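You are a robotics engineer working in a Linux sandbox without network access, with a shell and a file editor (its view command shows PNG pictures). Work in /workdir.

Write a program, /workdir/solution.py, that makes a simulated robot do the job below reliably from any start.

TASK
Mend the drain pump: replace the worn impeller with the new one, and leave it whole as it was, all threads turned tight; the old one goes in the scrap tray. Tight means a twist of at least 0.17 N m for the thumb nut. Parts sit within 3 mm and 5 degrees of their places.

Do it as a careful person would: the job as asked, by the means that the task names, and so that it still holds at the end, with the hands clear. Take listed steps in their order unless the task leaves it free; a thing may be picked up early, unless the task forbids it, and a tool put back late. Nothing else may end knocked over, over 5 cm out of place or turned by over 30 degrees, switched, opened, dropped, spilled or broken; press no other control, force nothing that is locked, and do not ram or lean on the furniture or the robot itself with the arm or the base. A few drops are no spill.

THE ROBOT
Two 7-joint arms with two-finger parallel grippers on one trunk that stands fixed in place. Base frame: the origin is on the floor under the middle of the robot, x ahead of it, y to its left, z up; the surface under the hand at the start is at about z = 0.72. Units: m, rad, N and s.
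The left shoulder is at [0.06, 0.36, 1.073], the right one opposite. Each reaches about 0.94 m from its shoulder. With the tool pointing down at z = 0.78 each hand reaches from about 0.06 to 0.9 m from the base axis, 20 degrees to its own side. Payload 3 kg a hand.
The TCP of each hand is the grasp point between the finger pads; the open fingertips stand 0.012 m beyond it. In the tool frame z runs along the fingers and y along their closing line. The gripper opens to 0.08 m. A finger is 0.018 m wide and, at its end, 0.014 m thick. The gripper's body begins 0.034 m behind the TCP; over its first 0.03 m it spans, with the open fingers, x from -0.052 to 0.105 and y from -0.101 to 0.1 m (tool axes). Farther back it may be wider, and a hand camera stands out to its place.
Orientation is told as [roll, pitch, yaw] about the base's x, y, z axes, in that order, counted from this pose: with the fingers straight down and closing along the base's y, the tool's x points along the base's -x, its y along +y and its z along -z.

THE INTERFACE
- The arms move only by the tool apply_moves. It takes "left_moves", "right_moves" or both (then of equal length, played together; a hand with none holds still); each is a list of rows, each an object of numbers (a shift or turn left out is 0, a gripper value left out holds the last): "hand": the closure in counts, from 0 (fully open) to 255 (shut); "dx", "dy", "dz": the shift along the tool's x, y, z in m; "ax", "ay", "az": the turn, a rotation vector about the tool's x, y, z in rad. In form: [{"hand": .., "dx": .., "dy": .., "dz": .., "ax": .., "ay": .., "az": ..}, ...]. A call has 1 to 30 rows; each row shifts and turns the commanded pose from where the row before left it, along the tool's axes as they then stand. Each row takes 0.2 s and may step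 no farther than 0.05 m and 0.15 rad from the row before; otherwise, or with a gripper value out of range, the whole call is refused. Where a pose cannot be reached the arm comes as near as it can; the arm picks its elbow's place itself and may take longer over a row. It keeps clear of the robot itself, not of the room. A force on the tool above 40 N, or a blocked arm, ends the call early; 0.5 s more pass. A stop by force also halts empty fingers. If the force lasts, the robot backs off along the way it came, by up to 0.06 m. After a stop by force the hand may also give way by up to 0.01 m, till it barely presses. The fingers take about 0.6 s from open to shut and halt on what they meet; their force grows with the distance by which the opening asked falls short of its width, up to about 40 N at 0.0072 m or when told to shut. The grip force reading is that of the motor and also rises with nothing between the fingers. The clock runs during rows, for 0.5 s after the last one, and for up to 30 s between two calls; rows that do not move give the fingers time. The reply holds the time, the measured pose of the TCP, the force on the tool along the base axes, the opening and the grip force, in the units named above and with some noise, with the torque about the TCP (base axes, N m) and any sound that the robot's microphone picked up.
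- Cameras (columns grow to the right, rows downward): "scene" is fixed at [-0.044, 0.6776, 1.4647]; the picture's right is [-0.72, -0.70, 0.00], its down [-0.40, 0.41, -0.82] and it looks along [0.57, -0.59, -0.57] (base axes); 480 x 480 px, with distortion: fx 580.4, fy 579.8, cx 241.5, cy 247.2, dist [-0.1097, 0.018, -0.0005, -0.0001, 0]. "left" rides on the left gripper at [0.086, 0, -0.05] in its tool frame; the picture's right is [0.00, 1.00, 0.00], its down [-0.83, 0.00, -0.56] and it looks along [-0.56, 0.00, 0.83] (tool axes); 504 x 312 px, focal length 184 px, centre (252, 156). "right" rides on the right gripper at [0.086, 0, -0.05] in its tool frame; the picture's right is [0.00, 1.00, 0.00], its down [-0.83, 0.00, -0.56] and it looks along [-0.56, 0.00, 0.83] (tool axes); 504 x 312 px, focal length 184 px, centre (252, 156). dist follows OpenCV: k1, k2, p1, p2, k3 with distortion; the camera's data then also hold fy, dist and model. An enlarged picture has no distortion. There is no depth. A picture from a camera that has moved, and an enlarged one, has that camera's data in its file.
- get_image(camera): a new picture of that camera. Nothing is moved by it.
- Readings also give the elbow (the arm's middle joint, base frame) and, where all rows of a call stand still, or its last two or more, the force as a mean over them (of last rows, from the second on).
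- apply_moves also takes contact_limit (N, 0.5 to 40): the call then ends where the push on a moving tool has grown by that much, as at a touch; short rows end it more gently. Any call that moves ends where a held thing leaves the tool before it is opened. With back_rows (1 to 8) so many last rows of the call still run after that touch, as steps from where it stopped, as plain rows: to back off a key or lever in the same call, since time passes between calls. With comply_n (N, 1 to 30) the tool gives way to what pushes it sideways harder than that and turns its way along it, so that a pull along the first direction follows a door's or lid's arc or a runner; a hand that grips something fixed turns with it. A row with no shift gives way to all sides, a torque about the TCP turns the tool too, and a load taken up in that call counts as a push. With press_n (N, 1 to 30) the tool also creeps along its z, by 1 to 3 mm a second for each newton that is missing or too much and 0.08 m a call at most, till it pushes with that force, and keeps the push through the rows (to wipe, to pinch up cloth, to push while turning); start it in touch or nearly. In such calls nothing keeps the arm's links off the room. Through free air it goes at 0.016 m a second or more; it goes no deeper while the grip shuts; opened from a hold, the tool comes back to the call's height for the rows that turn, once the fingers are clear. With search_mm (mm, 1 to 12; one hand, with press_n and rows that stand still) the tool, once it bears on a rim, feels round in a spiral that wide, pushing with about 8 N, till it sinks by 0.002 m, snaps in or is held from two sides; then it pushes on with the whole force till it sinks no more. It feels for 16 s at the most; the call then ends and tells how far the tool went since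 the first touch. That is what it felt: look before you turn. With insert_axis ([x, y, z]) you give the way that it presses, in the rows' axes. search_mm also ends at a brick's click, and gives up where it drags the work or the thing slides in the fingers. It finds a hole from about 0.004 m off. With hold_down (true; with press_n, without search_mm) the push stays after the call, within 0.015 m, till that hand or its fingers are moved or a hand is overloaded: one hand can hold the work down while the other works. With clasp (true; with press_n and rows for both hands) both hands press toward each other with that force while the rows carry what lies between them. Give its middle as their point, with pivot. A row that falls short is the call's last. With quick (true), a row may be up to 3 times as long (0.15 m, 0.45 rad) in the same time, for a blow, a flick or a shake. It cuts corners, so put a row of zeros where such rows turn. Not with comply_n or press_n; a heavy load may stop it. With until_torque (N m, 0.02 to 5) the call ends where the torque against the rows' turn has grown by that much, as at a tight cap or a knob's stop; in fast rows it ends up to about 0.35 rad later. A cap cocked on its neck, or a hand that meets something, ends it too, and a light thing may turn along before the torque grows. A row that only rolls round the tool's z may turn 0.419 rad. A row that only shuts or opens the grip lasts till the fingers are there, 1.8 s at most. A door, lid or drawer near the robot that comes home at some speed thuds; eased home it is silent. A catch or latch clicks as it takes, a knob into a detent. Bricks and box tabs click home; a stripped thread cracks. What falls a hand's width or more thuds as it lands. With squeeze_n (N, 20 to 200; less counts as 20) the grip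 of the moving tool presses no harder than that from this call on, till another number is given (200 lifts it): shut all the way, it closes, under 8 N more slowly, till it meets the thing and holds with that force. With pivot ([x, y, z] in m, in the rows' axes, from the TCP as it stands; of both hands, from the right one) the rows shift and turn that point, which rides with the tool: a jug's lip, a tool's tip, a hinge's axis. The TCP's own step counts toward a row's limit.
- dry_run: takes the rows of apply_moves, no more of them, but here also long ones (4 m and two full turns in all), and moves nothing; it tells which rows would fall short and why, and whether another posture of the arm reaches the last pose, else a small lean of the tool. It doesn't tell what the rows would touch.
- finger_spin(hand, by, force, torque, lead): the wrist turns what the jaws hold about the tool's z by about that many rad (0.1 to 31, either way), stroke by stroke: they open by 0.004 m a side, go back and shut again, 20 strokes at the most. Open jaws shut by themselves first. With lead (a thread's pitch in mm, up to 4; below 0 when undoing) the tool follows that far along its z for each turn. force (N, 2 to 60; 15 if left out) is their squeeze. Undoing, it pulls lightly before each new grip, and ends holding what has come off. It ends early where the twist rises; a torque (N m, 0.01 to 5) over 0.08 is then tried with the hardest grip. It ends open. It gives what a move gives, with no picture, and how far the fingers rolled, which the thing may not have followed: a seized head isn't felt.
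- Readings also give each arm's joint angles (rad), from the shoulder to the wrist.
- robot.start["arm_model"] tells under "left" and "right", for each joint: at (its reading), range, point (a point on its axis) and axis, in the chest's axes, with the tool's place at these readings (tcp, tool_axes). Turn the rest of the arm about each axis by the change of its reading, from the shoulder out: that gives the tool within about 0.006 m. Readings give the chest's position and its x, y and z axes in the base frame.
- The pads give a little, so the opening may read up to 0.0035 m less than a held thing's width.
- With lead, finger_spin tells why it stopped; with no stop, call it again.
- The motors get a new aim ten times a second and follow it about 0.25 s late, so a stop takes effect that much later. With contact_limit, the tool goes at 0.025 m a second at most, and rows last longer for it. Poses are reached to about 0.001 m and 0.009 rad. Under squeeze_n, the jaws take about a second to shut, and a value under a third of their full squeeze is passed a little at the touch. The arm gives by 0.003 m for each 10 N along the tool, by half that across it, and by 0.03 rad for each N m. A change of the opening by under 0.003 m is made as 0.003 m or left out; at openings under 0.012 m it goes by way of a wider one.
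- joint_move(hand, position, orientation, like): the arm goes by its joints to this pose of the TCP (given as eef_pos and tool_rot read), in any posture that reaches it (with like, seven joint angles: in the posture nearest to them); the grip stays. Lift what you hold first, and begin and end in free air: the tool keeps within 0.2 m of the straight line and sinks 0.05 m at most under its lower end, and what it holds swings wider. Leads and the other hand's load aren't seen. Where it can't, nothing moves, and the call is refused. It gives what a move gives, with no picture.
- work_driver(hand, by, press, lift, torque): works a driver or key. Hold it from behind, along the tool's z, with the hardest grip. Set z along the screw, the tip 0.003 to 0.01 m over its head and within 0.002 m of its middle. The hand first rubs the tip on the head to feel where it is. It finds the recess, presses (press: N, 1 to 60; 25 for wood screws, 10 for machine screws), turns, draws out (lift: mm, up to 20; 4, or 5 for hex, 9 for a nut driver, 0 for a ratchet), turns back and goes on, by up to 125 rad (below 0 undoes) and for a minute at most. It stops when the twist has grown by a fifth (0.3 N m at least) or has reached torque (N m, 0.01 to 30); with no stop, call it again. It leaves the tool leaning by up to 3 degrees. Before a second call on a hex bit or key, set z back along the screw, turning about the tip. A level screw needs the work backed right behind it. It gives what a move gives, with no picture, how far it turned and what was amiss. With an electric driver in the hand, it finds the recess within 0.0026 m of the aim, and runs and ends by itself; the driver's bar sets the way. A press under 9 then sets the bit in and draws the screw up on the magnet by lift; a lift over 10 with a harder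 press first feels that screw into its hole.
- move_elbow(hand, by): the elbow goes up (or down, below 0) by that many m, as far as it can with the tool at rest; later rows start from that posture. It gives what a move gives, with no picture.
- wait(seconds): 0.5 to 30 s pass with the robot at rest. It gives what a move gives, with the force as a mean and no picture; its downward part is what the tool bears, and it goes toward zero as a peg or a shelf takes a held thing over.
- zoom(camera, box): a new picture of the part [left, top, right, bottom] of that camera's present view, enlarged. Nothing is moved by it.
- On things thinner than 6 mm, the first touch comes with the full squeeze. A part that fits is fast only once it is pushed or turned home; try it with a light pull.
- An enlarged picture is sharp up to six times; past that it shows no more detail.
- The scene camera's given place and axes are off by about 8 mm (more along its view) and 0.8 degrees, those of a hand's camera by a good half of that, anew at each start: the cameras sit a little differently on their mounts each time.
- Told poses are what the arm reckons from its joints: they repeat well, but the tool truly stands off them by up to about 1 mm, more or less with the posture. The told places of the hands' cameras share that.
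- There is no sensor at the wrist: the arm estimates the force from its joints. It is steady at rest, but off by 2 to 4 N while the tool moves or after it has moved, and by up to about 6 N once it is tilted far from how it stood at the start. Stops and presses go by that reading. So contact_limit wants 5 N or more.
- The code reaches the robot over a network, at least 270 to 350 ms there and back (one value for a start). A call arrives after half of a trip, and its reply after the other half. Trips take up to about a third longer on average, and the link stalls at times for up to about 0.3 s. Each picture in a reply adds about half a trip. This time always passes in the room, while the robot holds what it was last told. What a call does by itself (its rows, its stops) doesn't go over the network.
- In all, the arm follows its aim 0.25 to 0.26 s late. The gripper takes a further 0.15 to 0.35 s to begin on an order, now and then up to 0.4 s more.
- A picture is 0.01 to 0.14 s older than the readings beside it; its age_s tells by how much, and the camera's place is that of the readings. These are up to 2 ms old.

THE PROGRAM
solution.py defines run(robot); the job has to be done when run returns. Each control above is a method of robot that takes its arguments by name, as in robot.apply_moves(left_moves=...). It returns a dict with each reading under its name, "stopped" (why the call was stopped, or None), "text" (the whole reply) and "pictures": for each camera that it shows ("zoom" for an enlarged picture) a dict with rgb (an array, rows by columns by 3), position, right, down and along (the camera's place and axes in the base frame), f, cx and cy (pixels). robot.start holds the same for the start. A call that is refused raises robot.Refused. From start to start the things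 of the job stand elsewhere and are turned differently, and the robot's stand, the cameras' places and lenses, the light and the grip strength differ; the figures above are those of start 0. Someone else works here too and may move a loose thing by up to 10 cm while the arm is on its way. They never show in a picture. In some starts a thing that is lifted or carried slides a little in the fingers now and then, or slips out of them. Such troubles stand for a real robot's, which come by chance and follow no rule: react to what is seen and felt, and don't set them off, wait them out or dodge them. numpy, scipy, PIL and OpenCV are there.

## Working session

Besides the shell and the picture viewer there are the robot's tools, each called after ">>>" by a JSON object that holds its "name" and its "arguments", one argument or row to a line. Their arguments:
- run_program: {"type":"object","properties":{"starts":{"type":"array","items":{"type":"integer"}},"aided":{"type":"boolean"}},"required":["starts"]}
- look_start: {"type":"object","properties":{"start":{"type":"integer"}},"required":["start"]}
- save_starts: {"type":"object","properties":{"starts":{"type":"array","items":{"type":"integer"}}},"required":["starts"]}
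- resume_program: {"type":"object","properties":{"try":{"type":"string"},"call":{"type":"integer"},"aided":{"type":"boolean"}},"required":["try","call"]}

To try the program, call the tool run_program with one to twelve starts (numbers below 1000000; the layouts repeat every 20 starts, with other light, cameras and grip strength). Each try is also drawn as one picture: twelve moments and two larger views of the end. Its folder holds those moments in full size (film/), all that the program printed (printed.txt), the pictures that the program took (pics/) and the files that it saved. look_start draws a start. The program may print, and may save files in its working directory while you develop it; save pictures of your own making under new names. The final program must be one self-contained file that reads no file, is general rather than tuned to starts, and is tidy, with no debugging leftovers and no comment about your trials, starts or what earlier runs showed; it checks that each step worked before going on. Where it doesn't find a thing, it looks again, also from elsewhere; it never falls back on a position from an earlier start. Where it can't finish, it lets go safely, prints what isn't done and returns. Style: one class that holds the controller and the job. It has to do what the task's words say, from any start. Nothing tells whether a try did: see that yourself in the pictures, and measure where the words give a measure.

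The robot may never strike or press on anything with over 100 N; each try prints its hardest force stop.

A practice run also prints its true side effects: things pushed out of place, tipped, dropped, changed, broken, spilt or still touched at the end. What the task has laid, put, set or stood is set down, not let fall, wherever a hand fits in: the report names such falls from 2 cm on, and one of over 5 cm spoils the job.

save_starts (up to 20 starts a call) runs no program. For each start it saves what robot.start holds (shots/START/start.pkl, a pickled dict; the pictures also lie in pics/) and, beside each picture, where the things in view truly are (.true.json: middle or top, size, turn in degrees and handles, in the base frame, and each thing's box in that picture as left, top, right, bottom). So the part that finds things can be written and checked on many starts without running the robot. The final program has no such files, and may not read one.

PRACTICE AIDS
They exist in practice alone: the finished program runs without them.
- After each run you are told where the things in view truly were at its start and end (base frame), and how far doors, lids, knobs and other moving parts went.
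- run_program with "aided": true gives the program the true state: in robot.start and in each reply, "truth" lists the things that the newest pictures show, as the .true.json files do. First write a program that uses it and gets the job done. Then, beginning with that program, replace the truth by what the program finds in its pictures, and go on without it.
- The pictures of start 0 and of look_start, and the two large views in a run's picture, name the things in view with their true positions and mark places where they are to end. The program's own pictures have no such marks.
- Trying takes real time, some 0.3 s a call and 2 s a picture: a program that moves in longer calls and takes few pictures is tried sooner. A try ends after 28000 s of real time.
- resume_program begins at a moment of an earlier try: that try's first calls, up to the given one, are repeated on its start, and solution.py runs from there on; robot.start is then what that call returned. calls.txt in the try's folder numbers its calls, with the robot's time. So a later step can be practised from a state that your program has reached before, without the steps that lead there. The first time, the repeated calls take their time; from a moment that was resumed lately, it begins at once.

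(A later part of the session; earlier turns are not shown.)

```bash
                            for a in yaw + STUD_ANGLES], axis=0)
            if match.max() > best[0]:
                best = (match.max(), np.r_[GRID.reshape(-1, 2)[match.argmax()], TABLE], yaw)
        return best

    def sightings(self, thing, views):
        """Places where a patch of the thing's colour and size has bare table around it, the likeliest first."""
        maps = [self.from_above(view, thing['waist']) for view in views]
        bare = np.max([m['green'] for m in maps], axis=0)
        patch = np.max([m[thing['colour']] for m in maps], axis=0) * (1 - bare)
        cells = np.stack(np.meshgrid(*[np.arange(-25, 26) * CELL] * 2, indexing='ij'), axis=-1)
        score = np.zeros_like(bare)
        for yaw in np.arange(18) * np.pi / 18 if 'straight' in thing else [0.0]:
            beyond = np.maximum(np.abs(cells @ turn(yaw * UP)[:2, :2]) - thing.get('straight', 0.0), 0)
            edge = np.linalg.norm(beyond, axis=-1) - thing.get('core', thing['radius'])
            inside, around = edge < -0.002, (edge > 0.002) & (edge < 0.012)
            score = np.maximum(score, cv2.filter2D(patch, -1, inside / inside.sum()) ** 2
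                               * cv2.filter2D(bare, -1, around / around.sum()))
        score[apart(GRID, self.pump['left'][0]) < 0.05] = 0
        for other in self.things:
            if other is not thing and other['where'] == 'table':
                score[apart(GRID, other['at']) < 0.015] = 0
        if thing['at'] is not None:
            score *= np.clip(1.2 - 1.5 * apart(GRID, thing['at']), 0.6, 1)
        places = []
        while len(places) < 3 and score.max() > 0.25:
            places.append(np.r_[GRID.reshape(-1, 2)[score.argmax()], TABLE])
            score[apart(GRID, places[-1]) < 0.03 + thing['radius'] / 2] = 0
        return places

    def map_table(self, views):
        """Bare table is free; anything large is taken to rise backward from its near edge, like the leaflet."""
        self.free = np.max([self.from_above(view, 0.0)['green'] for view in views], axis=0) > 0.5
        large = cv2.morphologyEx((~self.free).astype(np.uint8), cv2.MORPH_OPEN, np.ones((37, 37), np.uint8)) > 0
        edge = np.maximum.accumulate(np.where(large, -np.inf, GRID[..., 0]), axis=0)
        slope = np.where(np.isfinite(edge), 0.015 + 1.4 * (GRID[..., 0] - edge), 0.0)
        self.ground = np.where(large, np.minimum(slope, 0.27), 0).astype(np.float32)

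    def heights(self, without=None):
        heights = self.ground.copy()
        axis, yaw = self.pump['left']
        body = [(0, 0, 45, 0, 66)] + [(s * x, s * y, r, 0, top) for x, y in STUDS
                                      for s, r, top in ((0.8, 10, 66), (1, 12, 66), (1, 4, 86))]
        solids = [(axis, yaw, body + [(0, 0, 70, 0, 10), (28, -48, 16, 0, 58)])]
        solids += [(t['at'], t['yaw'], t['drums'] + [(0, 0, 1000 * t['radius'], 0, 5)]) for t in self.things
                   if t is not without and t['where'] in ('pump', 'table')]
        for origin, yaw, drums in solids:
            for x, y, radius, _, top in drums:
                covered = apart(GRID, origin + turn(yaw * UP) @ [x, y, 0] / 1000) < radius / 1000 + 0.001
                heights[covered] = np.maximum(heights[covered], origin[2] - TABLE + top / 1000)
        return heights

    @staticmethod
    def clearance(heights, places, yaws, z, opening):
        """The gripper's sideways distance from anything that reaches up to it, for each place and yaw."""
        fingers = [(rise, radius, [(0.0, s * (opening / 2 + out)) for s in (-1, 1)])
                   for rise, radius, out in ((-0.012, 0.011, 0.007), (0.008, 0.014, 0.022))]
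        cos, sin, gaps = np.cos(yaws), np.sin(yaws), []
        for rise, radius, centres in BODY + fingers:
            room = distance_to(heights > max(z + rise - TABLE - 0.001, 0.001))
            gaps += [read_map(room, places[..., :2] + np.stack([-x * cos - y * sin, -x * sin + y * cos], -1)) - radius
                     for x, y in centres]
        return np.min(gaps, axis=0)

    def grip_yaw(self, part, place, liked, choices=None):
        """The yaw nearest to the liked one among those that leave the gripper the most room at the part."""
        easy = self.easy_yaw(place)
        yaws = nearest(liked + np.arange(36) * np.pi / 18 if choices is None else choices, easy)
        yaws = yaws[np.abs(yaws - easy) < WRIST_RANGE - 0.2]
        room = self.clearance(self.heights(part), np.tile(place, (len(yaws), 1)), yaws, place[2] + part['grip'],
                              part['opening'])
        return yaws[np.argmax(np.minimum(room, 0.02) - 0.002 * np.abs(yaws - liked))]

    def parking_place(self, part, hands):
        """A bare spot near the pump that these hands reach, and the yaw at which to set the part down there."""
        heights, axis = self.heights(part), self.pump['left'][0]
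        places = GRID[::3, ::3].reshape(-1, 2)
        room = read_map(distance_to(~self.free | (heights > 0.001)), places) - max(part['radius'], 0.025)
        cost = apart(places, axis) + 2 * np.maximum(places[:, 0] - axis[0] - 0.04, 0) + 12 * np.maximum(0.035 - room, 0)
        for thing, gap in ((self.new, 0.11), (self.tray, 0.12)):
            if thing is not part and thing['where'] == 'table':
                cost += 4 * np.maximum(gap + part['radius'] - apart(places, thing['at']), 0)
        usable = (room > 0.01) & np.all([self.spare_reach(hand, places) > 0.1 for hand in hands], axis=0)
        if not usable.any():
            raise RuntimeError(f"there is no room to set the {part['name']} down")
        places, cost, options = places[usable], cost[usable], []
        for yaw in np.radians([0, -45, 45, -90, 90]):
            room = self.clearance(heights, places, np.full(len(places), yaw), TABLE + part['grip'], part['opening'])
            total = cost + 12 * np.maximum(0.025 - room, 0) + 0.04 * abs(yaw)
            total[np.abs(yaw - self.easy_yaw(places)) > WRIST_RANGE - 0.5] = np.inf
            options.append((total.min(), yaw, np.r_[places[total.argmin()], TABLE]))
        _, yaw, place = min(options, key=lambda option: option[0])
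        return place, yaw

    def calibrate(self):
        """Circle over the pump to find its axis together with the camera's seat; gives the wide views taken."""
        axis, yaw = self.pump.get(self.hand, self.pump['left'])
        easy, wide = self.easy_yaw(axis), []
        outward = np.r_[axis[:2] - SHOULDER[self.hand], 0] / apart(axis, SHOULDER[self.hand])
        sideways = np.cross(UP, outward)
        views, shape = [], dict(PUMP, bottom=0.075, top=0.7)
        for z, swing, aside in ((0.97, 0, 0.04), (0.97, 2.1, 0), (0.89, 1.05, 0), (0.89, -1.05, 0), (0.97, -2.1, -0.03)):
            self.move(np.r_[axis[:2], z] + aside * sideways, easy + swing * SIDE[self.hand], opening=0.08)
            views.append(self.close_up(shape, axis, 0.014))
            if z > 0.9:
                wide.append(self.wide_view())
        attitude = turn(yaw * UP)
        seen = [self.sweep(PUMP, view, axis, attitude, self.level_shifts(0.026))[:2] for view in views]
        layout = np.vstack([np.c_[np.eye(2), -view['tool'][:2, :2]] for view in views])
        guess = np.linalg.lstsq(layout, np.concatenate(seen), rcond=None)[0]
        self.mount[self.hand][:3] += CAMERA_AXES.T @ [*guess[2:], 0]
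        axis, attitude, found = self.fit(PUMP, views, np.r_[guess[:2], TABLE], attitude, (0.01, 0.0002, 1e-4, 0.05),
                                         (5, 5, 4, 4, 3, 3, 2, 2, 1.5, 1.2, 1, 0.8, 0.6, 0.6, 0.6), calibrate=True)
        self.pump[self.hand] = (axis, heading(attitude))
        return wide if found > 0.5 else None

    def survey(self):
        views, best = [], (0.0, None, None)
        for x, left_y, right_y in ((0.48, 0.28, -0.2), (0.6, 0.16, -0.3), (0.42, 0.45, 0.0)):
            for self.hand, y in (('right', right_y), ('left', left_y))[::1 if right_y < 0 else -1]:
                self.move([x, y, 1.08], 0.0, pitch=0.42, opening=0.08)
            for self.hand in ('right', 'left'):
                views.append(self.wide_view())
                best = max(best, self.find_pump(views[-1]), key=lambda result: result[0])
            if best[0] > 0.35:
                break
        else:
            raise RuntimeError('the pump is not to be seen')
        self.pump['left'] = best[1:]
        self.hand = 'right'
        for hand in ('left', 'right'):
            self.use(hand)
            self.move([*self.pump['left'][0][:2], 1.04], self.easy_yaw(self.pump['left'][0]))
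            wide = self.calibrate() or self.calibrate()
            if not wide:
                raise RuntimeError('the pump cannot be measured')
            views += wide
        self.map_table(views)
        for part in self.nuts + self.stack + [self.worn]:
            part['hand'] = self.nut_hand(part) if 'stud' in part else 'left'
            part.update(where='pump', at=self.seat_of(part), yaw=self.pump[part['hand']][1])
        for thing in (self.tray, self.new):
            places = self.sightings(thing, views) or next(self.search(thing), None)
            if places is None:
                raise RuntimeError(f"the {thing['name']} is not to be seen")
            thing.update(where='table', at=np.reshape(places, (-1, 3))[0])

    def search(self, thing):
        """Look for the thing from one place after another, and yield each place where it may be."""
        centre = self.pump['left'][0] if thing['at'] is None else thing['at']
        for shift, yaw in (((0.05, 0), 0), ((0, 0.12), -1), ((0, -0.12), 1), ((0.15, 0), 0), ((0, 0.25), 0), ((0, -0.25), 0)):
            place = centre[:2] + shift
            if not self.held and self.spare_reach(self.hand, place) < 0:
                self.use(max(SHOULDER, key=lambda hand: self.spare_reach(hand, place)))
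            offset = place - SHOULDER[self.hand]
            place = SHOULDER[self.hand] + offset * np.clip(1, *np.array([0.36, 0.72]) / np.linalg.norm(offset))
            views = []
            for swing in (0.7, -0.7):
                self.travel(place, np.clip(yaw + swing, *self.easy_yaw(place) + np.array([-2.4, 2.4])), 1.0)
                views.append(self.wide_view())
            yield from self.sightings(thing, views)

    # Handling the parts

    def seat_of(self, part):
        axis, yaw = self.pump[part['hand']]
        out = [*STUDS[part['stud']], 0] if 'stud' in part else np.zeros(3)
        return axis + turn(yaw * UP) @ out / 1000 + part['seat'] * UP

    def nut_yaw(self, nut, hand):
        """The yaw at which the camera points away from the cover's spout."""
        axis, yaw = self.pump[hand]
        return nearest(yaw + STUD_ANGLES[nut['stud']] + np.pi, self.easy_yaw(axis, hand))

    def nut_hand(self, nut):
        def comfort(hand):
            place = self.seat_of(dict(nut, hand=hand))
            wrist = WRIST_RANGE - 0.62 - abs(self.nut_yaw(nut, hand) - self.easy_yaw(place, hand))
            return min(wrist / 4, self.spare_reach(hand, place), 0.02) + 0.001 * SIDE[hand]
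        return max(SHOULDER, key=comfort)

    def measure(self, part, yaw):
        """Look at the part from high and from low; ends just over it and gives the yaw to grip at, or None."""
        at, views = part['at'].copy(), []
        fixed = part['where'] == 'pump'
        self.travel(at, yaw, max(at[2] + part['grip'] + 0.14, CARRY), part['opening'])
        span = 0.003 if fixed else 0.014
        views.append(self.close_up(part, at, span + 0.003))
        round_shape = dict(part, lines=(), rings=[ring for ring in part['rings'] if ring[:2] == (0, 0)])
        if not fixed:
            at = self.sweep(round_shape, views[0], at, np.eye(3), self.level_shifts(span))
        doubt = (0.0007 if fixed else 0.003, 0.0005, 1e-4, 0.03 if 'period' in part else 1e-4)
        if 'period' in part:
            at = self.fit(round_shape, views, at, np.eye(3), doubt)[0]
            part['yaw'] = self.sweep_yaw(part, views[0], at, part['yaw'])
        at, attitude, found = self.fit(part, views, at, turn(part['yaw'] * UP), doubt)
        if found < 0.4 and not fixed:
            return None
        flats = heading(attitude) + np.pi / 12 + np.arange(12) * np.pi / 6 if part is self.worn or part is self.new else None
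        if not fixed:
            yaw = self.grip_yaw(part, at, yaw, flats)
        elif flats is not None:
            yaw = nearest(flats[0], yaw, np.pi / 6)
        if abs(yaw - self.angles()[2]) > 0.05:
            self.move([*at[:2], self.tcp()[2]], yaw)
        self.move(at + max(part['height'] + 0.025, part['grip'] + 0.02) * UP, yaw, exact=True)
        views.append(self.close_up(part, at, 0.004))
        at, attitude, found = self.fit(part, views, np.r_[at[:2], part['at'][2]], attitude, doubt)
        if found < (0.2 if fixed else 0.4):
            return None
        part.update(at=at, yaw=heading(attitude))
        return yaw

    def grasp(self, part, yaw, z):
        """Come down on the measured part, shut the fingers and note how it sits in them."""
        self.move([*part['at'][:2], self.tcp()[2]], yaw, exact=True) if apart(self.tcp(), part['at']) > 0.0004 else None
        if self.feel_down(z, 10, 0.003):
            raise LookupError(f"the hand met something on its way down to the {part['name']}")
        self.send([{'hand': 255}] + STILL, squeeze_n=part['squeeze'])
        if abs(self.width() - part['width']) > 0.002:
            self.open(part['opening'])
            raise LookupError(f"the {part['name']} is not between the fingers")
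        self.held = part
        self.note_hold(part, 0.0003)

    def note_hold(self, part, height_doubt):
        tcp, tool = self.tcp(), tool_axes(self.angles())
        at = part['at'] - tool[:, 1] * (tool[:, 1] @ (part['at'] - tcp))
        view = self.close_up(part, at, 0.006)
        attitude = turn(part['yaw'] * UP)
        at, attitude, _ = self.fit(part, [view], at, attitude, (0.0003, height_doubt, 1e-4, 0.05 if 'period' in part else 1e-4))
        part.update(at=at, yaw=heading(attitude), offset=tool.T @ (at - tcp), attitude=tool.T @ attitude)
        part['first_look'] = self.look_at_hold(part, view)

    def look_at_hold(self, part, view):
        """The held part's offset and attitude in the tool's axes as this view alone shows them."""
        at, attitude = view['tcp'] + view['tool'] @ part['offset'], view['tool'] @ part['attitude']
        at, attitude, found = self.fit(part, [view], at, attitude, (0.001, 0.001, 0.02, 0.03 if 'period' in part else 1e-4))
        return view['tool'].T @ (at - view['tcp']), view['tool'].T @ attitude, found

    def hold_is_unchanged(self, part):
        view = self.close_up(part, self.tcp() + tool_axes(self.angles()) @ part['offset'], 0.006)
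        offset, attitude, found = self.look_at_hold(part, view)
        first_offset, first_attitude, first_found = part['first_look']
        return (np.linalg.norm(offset - first_offset) < 0.0008 and found > 0.6 * first_found
                and Rotation.from_matrix(attitude.T @ first_attitude).magnitude() < 0.03)

    def tcp_for(self, part, foot, yaw):
        return foot - tool_axes([0, 0, yaw]) @ part['offset']

    def take_out(self, part):
        self.use(part['hand'])
        liked = self.nut_yaw(part, self.hand) if 'stud' in part else 0.0
        yaw = self.measure(part, liked)
        if yaw is None:
            raise LookupError(f"the {part['name']} is not to be seen in the pump")
        if 'stud' in part:
            return self.unscrew(part, yaw)
        self.grasp(part, yaw, part['at'][2] + part['grip'])
        part.setdefault('home', (np.r_[part['at'][:2], TABLE + part['seat']], part['yaw']))
        part['where'] = 'hand'
        if not self.pull_up(part['entry'] + 0.012):
            self.open(part['opening'])
            part['where'] = 'pump'
            raise LookupError(f"the {part['name']} did not come out")

    def pick_up(self, part):
        def places():
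            if part['where'] == 'table':
                yield part['at']
            yield from self.search(part)

        for place in places():
            self.use(max(SHOULDER, key=lambda hand: min(self.spare_reach(hand, place), 0.02) + 0.01 * (hand == part['hand'])))
            if self.spare_reach(self.hand, place) < 0:
                continue
            known = part['at']
            part.update(at=np.r_[place[:2], TABLE])
            yaw = self.measure(part, self.grip_yaw(part, part['at'], part['last_yaw']))
            if yaw is not None:
                part['where'] = 'table'
                self.grasp(part, yaw, TABLE + part['grip'])
                part['where'] = 'hand'
                return
            part['at'] = known
        raise RuntimeError(f"the {part['name']} is not to be found")

    def set_down(self, part, place, yaw):
        self.move(self.tcp_for(part, place + 0.012 * UP, yaw), yaw)
        touched = self.feel_down(self.tcp()[2] - 0.022, 6)
        if not touched or self.tcp()[2] - self.tcp_for(part, place, yaw)[2] > 0.008:
            return False
        tool = tool_axes(self.angles())
        part.update(where='table', at=np.r_[(self.tcp() + tool @ part['offset'])[:2], place[2]],
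                    yaw=heading(tool @ part['attitude']), last_yaw=yaw)
        self.open(part['opening'])
        self.rise(CARRY)
        return True

    def park(self, part, hands=()):
        for _ in range(4):
            place, yaw = self.parking_place(part, {self.hand, *hands})
            self.travel(place, yaw)
            if self.set_down(part, place, yaw):
                return True
            self.free &= apart(GRID, place) > 0.03
        raise RuntimeError(f"the {part['name']} cannot be set down")

    def scrap(self, part):
        tray = self.tray
        for _ in range(3):
            if self.spare_reach(self.hand, tray['at']) < 0:
                part['hand'] = 'left' if self.hand == 'right' else 'right'
                return False
            yaw = self.grip_yaw(part, tray['at'] + 0.03 * UP, 0.0)
            self.travel(tray['at'], yaw, 0.93)
            place = next(iter(self.sightings(tray, [self.wide_view()])), None)
            if place is None:
                place = next(self.search(tray), None)
            if place is None:
                raise RuntimeError('the scrap tray is not to be seen')
            moved, tray['at'] = apart(place, tray['at']), place
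            if moved < 0.02 and self.set_down(part, place + tray['floor'] * UP, yaw):
                part['where'] = 'tray'
                return True
        return False

    def lower_into_seat(self, part, foot, yaw, entry):
        """Bring the part down to its seat, trying a little to each side where it bears on a rim."""
        self.travel(foot, yaw)
        above = self.tcp_for(part, foot + (entry + 0.004) * UP, yaw)
        if part is self.stack[0]:
            self.move(above + 0.03 * UP, yaw, exact=True)
            if self.feel_down(above[2], 8, 0.002):
                return False
        self.move(above, yaw, exact=True)
        if not self.hold_is_unchanged(part):
            return False
        seated = above[2] - entry - 0.004
        for radius, direction in [(0, 0)] + [(r, a) for r in (0.0008, 0.0017) for a in np.radians([0, 180, 90, 270])]:
            if radius:
                self.move(above + radius * np.array([np.cos(yaw + direction), np.sin(yaw + direction), 0]), yaw, exact=True)
            self.feel_down(seated - 0.003 - part['push'] / 3000, part['push'], 0.0008)
            if self.tcp()[2] < seated + min(0.003, entry / 2):
                return True
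            self.pull_up(above[2] - self.tcp()[2])
            if not self.hold_is_unchanged(part):
                break
        return False

    def stands_proud(self, part, foot):
        """How far above this foot the released part is seen to stand, or None if it is not seen there."""
        view = self.close_up(part, foot, 0.006)
        attitude = turn(part['yaw'] * UP)
        at = self.sweep(part, view, foot, attitude, np.arange(-0.002, 0.009, 0.0005)[:, None] * UP)
        at, _, found = self.fit(part, [view], at, attitude, (0.0002, 0.003, 1e-4, 0.05 if 'period' in part else 1e-4))
        return at[2] - foot[2] if found > 0.25 else None

    def refit(self, part):
        if self.hand != part['hand']:
            return False
        if 'stud' in part:
            return self.screw_on(part)
        foot, home_yaw = part['home']
        yaw = nearest(self.angles()[2] + home_yaw - heading(tool_axes(self.angles()) @ part['attitude']), 0.0,
                      part.get('period', np.pi))
        if not self.lower_into_seat(part, foot, yaw, part['entry']):
            return False
        part.update(where='pump', at=foot, yaw=home_yaw)
        self.open(part['opening'])
        for _ in range(3):
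            self.move(foot + (part['height'] + 0.022) * UP, yaw)
            proud = self.stands_proud(part, foot)
            if proud is not None and proud < 0.001:
                return True
            if 'tamp' in part:
                opening, height = part['tamp']
                self.move(self.tcp(), yaw, opening=opening)
                self.feel_down(foot[2] + height + 0.012 - 0.014, 30)
                self.move(foot + (part['height'] + 0.022) * UP, yaw, opening=part['opening'])
        raise RuntimeError(f"the {part['name']} does not go home")

    # The thumb nuts

    def strokes(self, count, way, press=0.0):
        """Rows for turning strokes, clockwise for a positive way; they begin and end gripping at a stroke's end."""
        back = [{'hand': closure(0.033)}] + [{'az': -way * STROKE, 'dz': -press / 3}] * 3
        forth = [{'hand': 255}] + [{'az': way * STROKE, 'dz': press / 3}] * 3
        return (back + forth) * count

    def comes_off(self):
        """Pull lightly on the gripped nut; tells whether it followed, and otherwise eases off again."""
        z = self.tcp()[2]
        self.send([{'dz': -0.003}] + STILL)
        if self.tcp()[2] > z + 0.0017:
            return True
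        self.send([{'dz': 0.003}])
        return False

    def unscrew(self, nut, yaw):
        self.grasp(nut, yaw, TABLE + nut['seat'] + 0.0235)
        nut.setdefault('home', (np.r_[nut['at'][:2], TABLE + nut['seat']], yaw))
        self.open(0.033)
        self.move([*nut['at'][:2], TABLE + nut['seat'] + 0.0235], yaw + 1.5 * STROKE, exact=True)
        self.send(self.strokes(2, -1), squeeze_n=200)
        nut['strokes'] = 2
        while nut['strokes'] < 70:
            if self.send(self.strokes(3, -1) + STILL, squeeze_n=nut['squeeze']):
                raise LookupError(f"the hand was stopped while undoing {nut['name']}")
            nut['strokes'] += 3
            if self.comes_off():
                break
        else:
            raise RuntimeError(f"{nut['name']} does not come off")
        self.held = nut
        nut.update(where='hand', at=np.r_[nut['at'][:2], self.tcp()[2] - 0.0175])
        self.note_hold(nut, 0.002)
        self.pull_up(0.014)

    def screw_on(self, nut):
        foot, yaw = nut['home']
        if not self.lower_into_seat(nut, foot + 0.006 * UP, yaw - 1.5 * STROKE, 0.007):
            return False
        self.held = None
        nut.update(where='pump', at=foot)
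        for press in (0.001, 0.002, 0.003):
            self.send([{'dz': press}] + self.strokes(3, 1, press), squeeze_n=20)
            self.send(self.strokes(3, 1, press) + [{'dz': -press}] + STILL)
            if not self.comes_off():
                break
            self.send([{'dz': 0.003}])
        else:
            self.held = nut
            nut['where'] = 'hand'
            self.pull_up(0.014)
            return False
        self.open(0.033)
        self.move(foot + 0.0235 * UP, yaw - 1.5 * STROKE, exact=True)
        for _ in range((nut['strokes'] - 3) // 3):
            self.send(self.strokes(3, 1))
        self.open(nut['opening'])
        return True

    def tighten(self, nut):
        foot, yaw = nut['home']
        self.use(nut['hand'])
        if apart(self.tcp(), foot) > 0.003:
            self.travel(foot, yaw + 0.4, opening=nut['opening'])
            self.move(foot + 0.04 * UP, yaw + 0.4, exact=True)
            self.feel_down(foot[2] + 0.0235, 10, 0.003)
        firm = 0
        for torque in [0.36] * 7 + [0.27] * 3:
            self.move(foot + 0.0235 * UP, yaw + 0.4, exact=True)
            self.now = self.robot.finger_spin(hand=self.hand, by=0.8, torque=torque, force=60, lead=1.0)
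            firm = firm + 1 if 'twist' in (self.now['stopped'] or '') else 0
            if firm == 2:
                break
        self.move(foot + 0.04 * UP, yaw, opening=nut['opening'])
        proud = self.stands_proud(nut, foot)
        if firm < 2 or proud is None or proud > 0.0012:
            raise RuntimeError(f"{nut['name']} is not tight")

    # The job

    def bring(self, part, deliver):
        """Take the part from wherever it is and deliver it; after a mishap, set it down or find it and begin again."""
        for _ in range(7):
            try:
                if part['where'] == 'pump':
                    self.take_out(part)
                elif part is not self.held:
                    self.pick_up(part)
                if deliver(part):
                    return
                self.park(part, [part['hand']])
            except LookupError as mishap:
                print(f'Trying again: {mishap}.')
                self.rise(CARRY)
        raise RuntimeError(f"the {part['name']} could not be handled")

    def swap_out_worn(self):
        worn = self.worn
        worn['hand'] = max(SHOULDER, key=lambda hand: min(self.spare_reach(hand, self.pump[hand][0]) * 2,
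                                                          self.spare_reach(hand, self.tray['at']), 0.12) + 0.001 * SIDE[hand])
        worn['at'] = self.seat_of(worn)
        self.bring(worn, self.scrap)

    def fit_new(self):
        shaft = self.stack[-1]['home'][0]
        self.new.update(hand=self.stack[-1]['hand'], home=(np.r_[shaft[:2], TABLE + self.new['seat']], self.worn['home'][1]))
        self.bring(self.new, self.refit)

    def steps(self):
        steps = [('find the pump, the new impeller and the scrap tray', self.survey, ())]
        steps += [(f"take off {part['name']}", self.bring, (part, self.park)) for part in self.nuts + self.stack]
        steps += [('scrap the worn impeller', self.swap_out_worn, ()), ('fit the new impeller', self.fit_new, ())]
        steps += [(f"refit {part['name']}", self.bring, (part, self.refit)) for part in self.stack[::-1] + self.nuts]
        steps += [(f"tighten {nut['name']}", self.tighten, (nut,)) for nut in self.nuts[::-1]]
        return steps

    def withdraw(self):
        """Set down whatever is still held and take the hand away."""
        try:
            if self.held:
                self.park(self.held)
            elif self.width() < 0.03:
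                self.open(0.04)
            if self.pump:
                self.rest()
        except (LookupError, RuntimeError, self.robot.Refused) as trouble:
            print(f'The hand could not be cleared: {trouble}.')

    def run(self):
        steps = self.steps()
        try:
            while steps:
                _, action, arguments = steps[0]
                action(*arguments)
                steps.pop(0)
            print('The pump is mended.')
        except (LookupError, RuntimeError, self.robot.Refused) as trouble:
            print(f'Stopped: {trouble}. Not done: ' + '; '.join(step[0] for step in steps) + '.')
        self.withdraw()


def run(robot):
    PumpRepair(robot).run()
EOF
cat > tail.py <<'EOF'


# ---- development logging
import pickle, sys, time, traceback
LOG = open('log.txt', 'w')
def say(*a):
    print(*a, file=LOG, flush=True)
def r3(v, k=1000, n=1):
    return np.round(np.array(v, float) * k, n).tolist()
class Dev(PumpRepair):
    def __init__(s, robot):
        super().__init__(robot); s.saved = []; s.truth = {}; s.depth = 0; s.calls = 0; s.npic = 0
        outer = s
        class Proxy:
            Refused = robot.Refused
            def __getattr__(self, name):
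                f = getattr(robot, name)
                def call(**k):
                    r = f(**k); outer.calls += 1
                    t = r.get('truth')
                    if isinstance(t, dict): t = t['things']
                    if t is not None and name in ('zoom', 'get_image'): outer.truth = t
                    extra = [l for l in r['text'].split('\n') if l.startswith(('heard', 'stopped', 'fingers rolled'))]
                    if extra and name not in ('zoom', 'get_image'):
                        h = outer.hand
                        say('      !', '#%d' % outer.calls, name, ' | '.join(extra)[:130], r[h + '_eef_pos'], r[h + '_contact_force'], r[h + '_width'])
                    return r
                return call
        s.robot = Proxy()
    def view(s, picture):
        v = super().view(picture); s.npic += 1; v['n'] = s.npic; v['call'] = s.calls; v['truth'] = s.truth
        s.saved.append({k: (picture['rgb'] if k == 'rgb' else x) for k, x in v.items() if k != 'smooth'})
        return v
    def fit(s, shape, views, origin, attitude, doubt, *a, **k):
        o, A, q = super().fit(shape, views, origin, attitude, doubt, *a, **k)
        who = sys._getframe(1).f_code.co_name
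        s.saved[views[-1]['n'] - 1].setdefault('fits', []).append(dict(name=shape.get('name', 'pump'), who=who, views=[v['n'] for v in views], o0=origin, A0=attitude, doubt=doubt, o=o, A=A, q=q))
        tr = [t for t in views[-1]['truth'] if 'centre' in t and apart(t['centre'], o) < 0.025 and t['name'].split()[-1] in shape.get('name', '')]
        say('      fit', who, 'pic', views[-1]['n'], '#%d' % views[-1]['call'], r3(o), 'd', r3(o - origin, n=2), 'yaw %.1f lean %.1f q %.2f' % (np.degrees(heading(A)), np.degrees(lean(A)), q),
            [(t['centre'], t['yaw'], t['tilt']) for t in tr[:1]] or '')
        return o, A, q
    def steps(s):
        def wrap(name, f):
            def g(*a):
                say('==', name, 't', s.now['time'], '#%d' % s.calls)
                pickle.dump({k: v for k, v in s.__dict__.items() if k not in ('robot', 'saved', 'now', 'truth')}, open('state_%d.pkl' % s.calls, 'wb')) if 0 else None
                return f(*a)
            return g
        return [(n, wrap(n, f), a) for n, f, a in super().steps()]
def trace(name):
    f = getattr(PumpRepair, name)
    def g(s, *a, **k):
        try:
            r = f(s, *a, **k)
        except Exception as e:
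            say('   ', name, 'raised', repr(e), '#%d' % s.calls); raise
        h = s.hand
        short = lambda x: x['name'] if isinstance(x, dict) and 'name' in x else r3(x, 1, 4) if isinstance(x, (np.ndarray, float)) else '..' if isinstance(x, (list, dict)) and len(str(x)) > 150 else x
        say('   ', name, h, [short(x) for x in a], '->', short(r), 'tcp', r3(s.tcp()), 'yaw %.1f' % np.degrees(s.angles()[2]), 'F', s.now[h + '_contact_force'], 'w', s.width(), 'g', s.now[h + '_gripper_force'],
            ('off ' + str(r3(s.held['offset'], n=2))) if name in ('note_hold',) else '')
        return r
    setattr(Dev, name, g)
for n in TRACE if 'TRACE' in globals() else ('note_hold', 'feel_down', 'hold_is_unchanged', 'stands_proud', 'parking_place', 'sightings', 'set_down', 'unscrew', 'screw_on', 'pull_up'):
    trace(n)
def run(robot):
    d = Dev(robot)
    try:
        d.run()
    except Exception:
        traceback.print_exc(file=sys.stdout); say(traceback.format_exc())
    say('end', d.now['time'], 'pics', d.npic, 'cpu %.0f' % time.process_time())
    for v in d.saved:
        v['rgb'] = cv2.imencode('.jpg', v['rgb'], [1, 97, cv2.IMWRITE_JPEG_SAMPLING_FACTOR, cv2.IMWRITE_JPEG_SAMPLING_FACTOR_444])[1]
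    pickle.dump(dict(views=d.saved, mount=d.mount, pump=d.pump, free=d.free, ground=d.ground, greenness=d.greenness, things=d.things), open('data.pkl', 'wb'))
EOF
cat > t.py <<'EOF'
import os; os.chdir('/workdir')
from d import *
from sol import *
import time
D=load(); D.update(load('runs/023_start*')); ims=[]
class R: start={}
for s,d in sorted(D.items()):
    t0=time.time(); j=PumpRepair(R); vs=[]
    def mk(p):
        j.hand=p['hand']; j.now={j.hand+'_eef_pos':p['tcp'],j.hand+'_tool_rot':p['rpy'],j.hand+'_width':p['width']}; return j.view(p)
    sv=[mk(p) for p in d['views'] if p['tag']=='survey']
    res=[j.find_pump(v) for v in sv]; best=max(res,key=lambda r:r[0])
    if best[1] is None or best[0]<0.35: print(s,'pump',[round(float(r[0]),2) for r in res]); best=(0,np.r_[d['C'],TABLE],0)
    e=(best[1][:2]-d['C'])*1000
    for h in SHOULDER:
        j.hand=h; cal=[mk(p) for p in d['views'] if p['tag']=='cal' and p['hand']==h]; axis=best[1]; A=turn(best[2]*UP)
        seen=[j.sweep(PUMP,v,axis,A,j.level_shifts(0.026))[:2] for v in cal]
        g=np.linalg.lstsq(np.vstack([np.c_[np.eye(2),-v['tool'][:2,:2]] for v in cal]),np.concatenate(seen),rcond=None)[0]
        j.mount[h][:3]+=CAMERA_AXES.T@[*g[2:],0]
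        o,A,q=j.fit(PUMP,cal,np.r_[g[:2],TABLE],A,(0.01,0.0002,1e-4,0.05),(5,5,4,4,3,3,2,2,1.5,1.2,1,.8,.6,.6,.6),calibrate=True); j.pump[h]=(o,heading(A)); e=np.r_[e,(o[:2]-d['C'])*1000,q]
    vs=sv+[mk(p) for p in d['views'] if p['tag']=='wide']
    j.map_table(vs)
    for part in j.nuts+j.stack+[j.worn]:
        part['hand']=j.nut_hand(part) if 'stud' in part else 'left'; part.update(where='pump',at=j.seat_of(part))
    out=[]
    for th in (j.tray,j.new):
        pl=j.sightings(th,vs); out.append((len(pl),((pl[0][:2]-d['truth'][th['name']]['centre'][:2])*1000).round().tolist() if pl else None)); th.update(where='table',at=pl[0])
    for p in j.nuts+j.stack:
        j.hand=p['hand']; p['where']='hand'; pl,y=j.parking_place(p,[j.hand]); p.update(where='table',at=pl,last_yaw=y,yaw=y)
    j.hand='left'; y=j.grip_yaw(j.new,j.new['at'],0.0); H=j.heights(j.new); room=j.clearance(H,j.new['at'][None],np.array([y]),TABLE+0.034,0.032)[0]
    print(s,'%.2f'%best[0],e.round(2),out,''.join(n['hand'][0] for n in j.nuts),'imp yaw %.0f room %.0f'%(np.degrees(y),room*1000),'%.1fs'%(time.time()-t0))
    H=j.heights(); im=np.dstack([np.clip(H/0.15,0,1)*200+(H>0)*55,j.free*110,0*H]).astype(np.uint8)
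    for p in j.nuts+j.stack:
        c=((p['at'][:2]-GRID[0,0])/CELL)[::-1]; cv2.line(im,tuple(c.astype(int)),tuple((c-10*np.array([np.sin(p['last_yaw']),np.cos(p['last_yaw'])])).astype(int)),(255,255,255))
    ims.append(im[::-1,::-1])
mont('a',ims,4)
EOF
python3 t.py
```

```text
0 0.90 [-6.    8.   -0.5   0.13  0.73 -0.54  0.05  0.7 ] [(3, [3.0, 2.0]), (3, [0.0, 1.0])] llr imp yaw 0 room 47 2.3s
1 0.91 [-10.    -2.    -0.16  -0.07   0.75   0.08  -0.09   0.69] [(3, [-3.0, -1.0]), (3, [-3.0, -1.0])] llr imp yaw -100 room 20 2.2s
2 0.86 [-6.    0.    0.2  -0.19  0.67  0.09 -0.16  0.65] [(3, [1.0, -1.0]), (3, [-1.0, 1.0])] llr imp yaw -20 room 1 2.3s
3 0.90 [ 0.   -4.    0.72 -0.36  0.73 -0.44  0.46  0.65] [(3, [-1.0, -1.0]), (3, [2.0, -1.0])] llr imp yaw -50 room 21 2.3s
4 0.93 [ 8.   -2.    0.63  0.43  0.76 -0.13  0.03  0.76] [(3, [3.0, 2.0]), (3, [3.0, 3.0])] llr imp yaw -10 room 17 2.1s
5 0.90 [-6.    0.    0.24  0.24  0.71 -0.09  0.19  0.65] [(3, [0.0, 1.0]), (3, [2.0, -1.0])] llr imp yaw -210 room 15 2.2s
6 0.92 [ 0.    2.   -0.18 -0.05  0.6  -0.13  0.15  0.75] [(3, [2.0, -1.0]), (3, [-2.0, 1.0])] llr imp yaw 20 room 19 2.1s
7 pump [0.08, 0.0]
7 0.00 [ 0.    0.    0.16 -0.    0.68  0.01 -0.14  0.68] [(3, [1.0, 0.0]), (3, [1.0, 2.0])] llr imp yaw 0 room 51 2.1s
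8 0.87 [ -2.   -10.     0.01  -0.23   0.74   0.89  -0.58   0.69] [(3, [-2.0, 0.0]), (3, [-1.0, 0.0])] llr imp yaw 0 room 38 2.1s
9 0.92 [ 0.    4.   -0.08  0.25  0.71 -0.07  0.05  0.72] [(3, [-1.0, 0.0]), (3, [0.0, 1.0])] llr imp yaw 0 room 25 2.1s
10 0.90 [ 2.    0.   -0.48 -0.56  0.72  0.48 -0.57  0.65] [(3, [2.0, 4.0]), (3, [3.0, 1.0])] llr imp yaw 10 room 2 2.1s
11 0.83 [ -4.   -12.    -0.58   0.24   0.66  -0.38   0.53   0.7 ] [(3, [1.0, 1.0]), (3, [1.0, 4.0])] rlr imp yaw 0 room 51 2.1s
12 pump [0.0, 0.03]
12 0.00 [ 0.    0.    0.46  0.47  0.74  0.15 -0.1   0.67] [(3, [-3.0, 0.0]), (3, [0.0, 2.0])] llr imp yaw 0 room 30 2.1s
14 0.92 [-8.    2.   -0.28 -0.02  0.75  0.01 -0.15  0.74] [(3, [-2.0, -1.0]), (3, [-1.0, 1.0])] llr imp yaw -50 room 8 2.1s
15 0.73 [-4.    6.   -0.    0.45  0.66  0.14 -0.54  0.68] [(3, [-2.0, 2.0]), (3, [2.0, 1.0])] llr imp yaw 0 room 38 2.1s
16 0.88 [4.   2.   0.05 0.19 0.75 0.56 0.08 0.66] [(3, [0.0, -1.0]), (3, [0.0, 1.0])] llr imp yaw 10 room 5 2.1s
17 0.91 [ 0.    4.   -0.66  0.5   0.73  0.56 -0.15  0.58] [(3, [2.0, 0.0]), (3, [1.0, 2.0])] llr imp yaw -20 room 21 2.1s
18 0.87 [2.   4.   0.05 0.93 0.74 0.38 0.12 0.71] [(3, [1.0, 3.0]), (3, [1.0, 2.0])] llr imp yaw -0 room 63 2.1s
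19 0.94 [-6.   10.   -0.24  0.06  0.67 -0.53  0.55  0.54] [(3, [-1.0, -1.0]), (3, [1.0, -1.0])] llr imp yaw -10 room 5 2.0s
```

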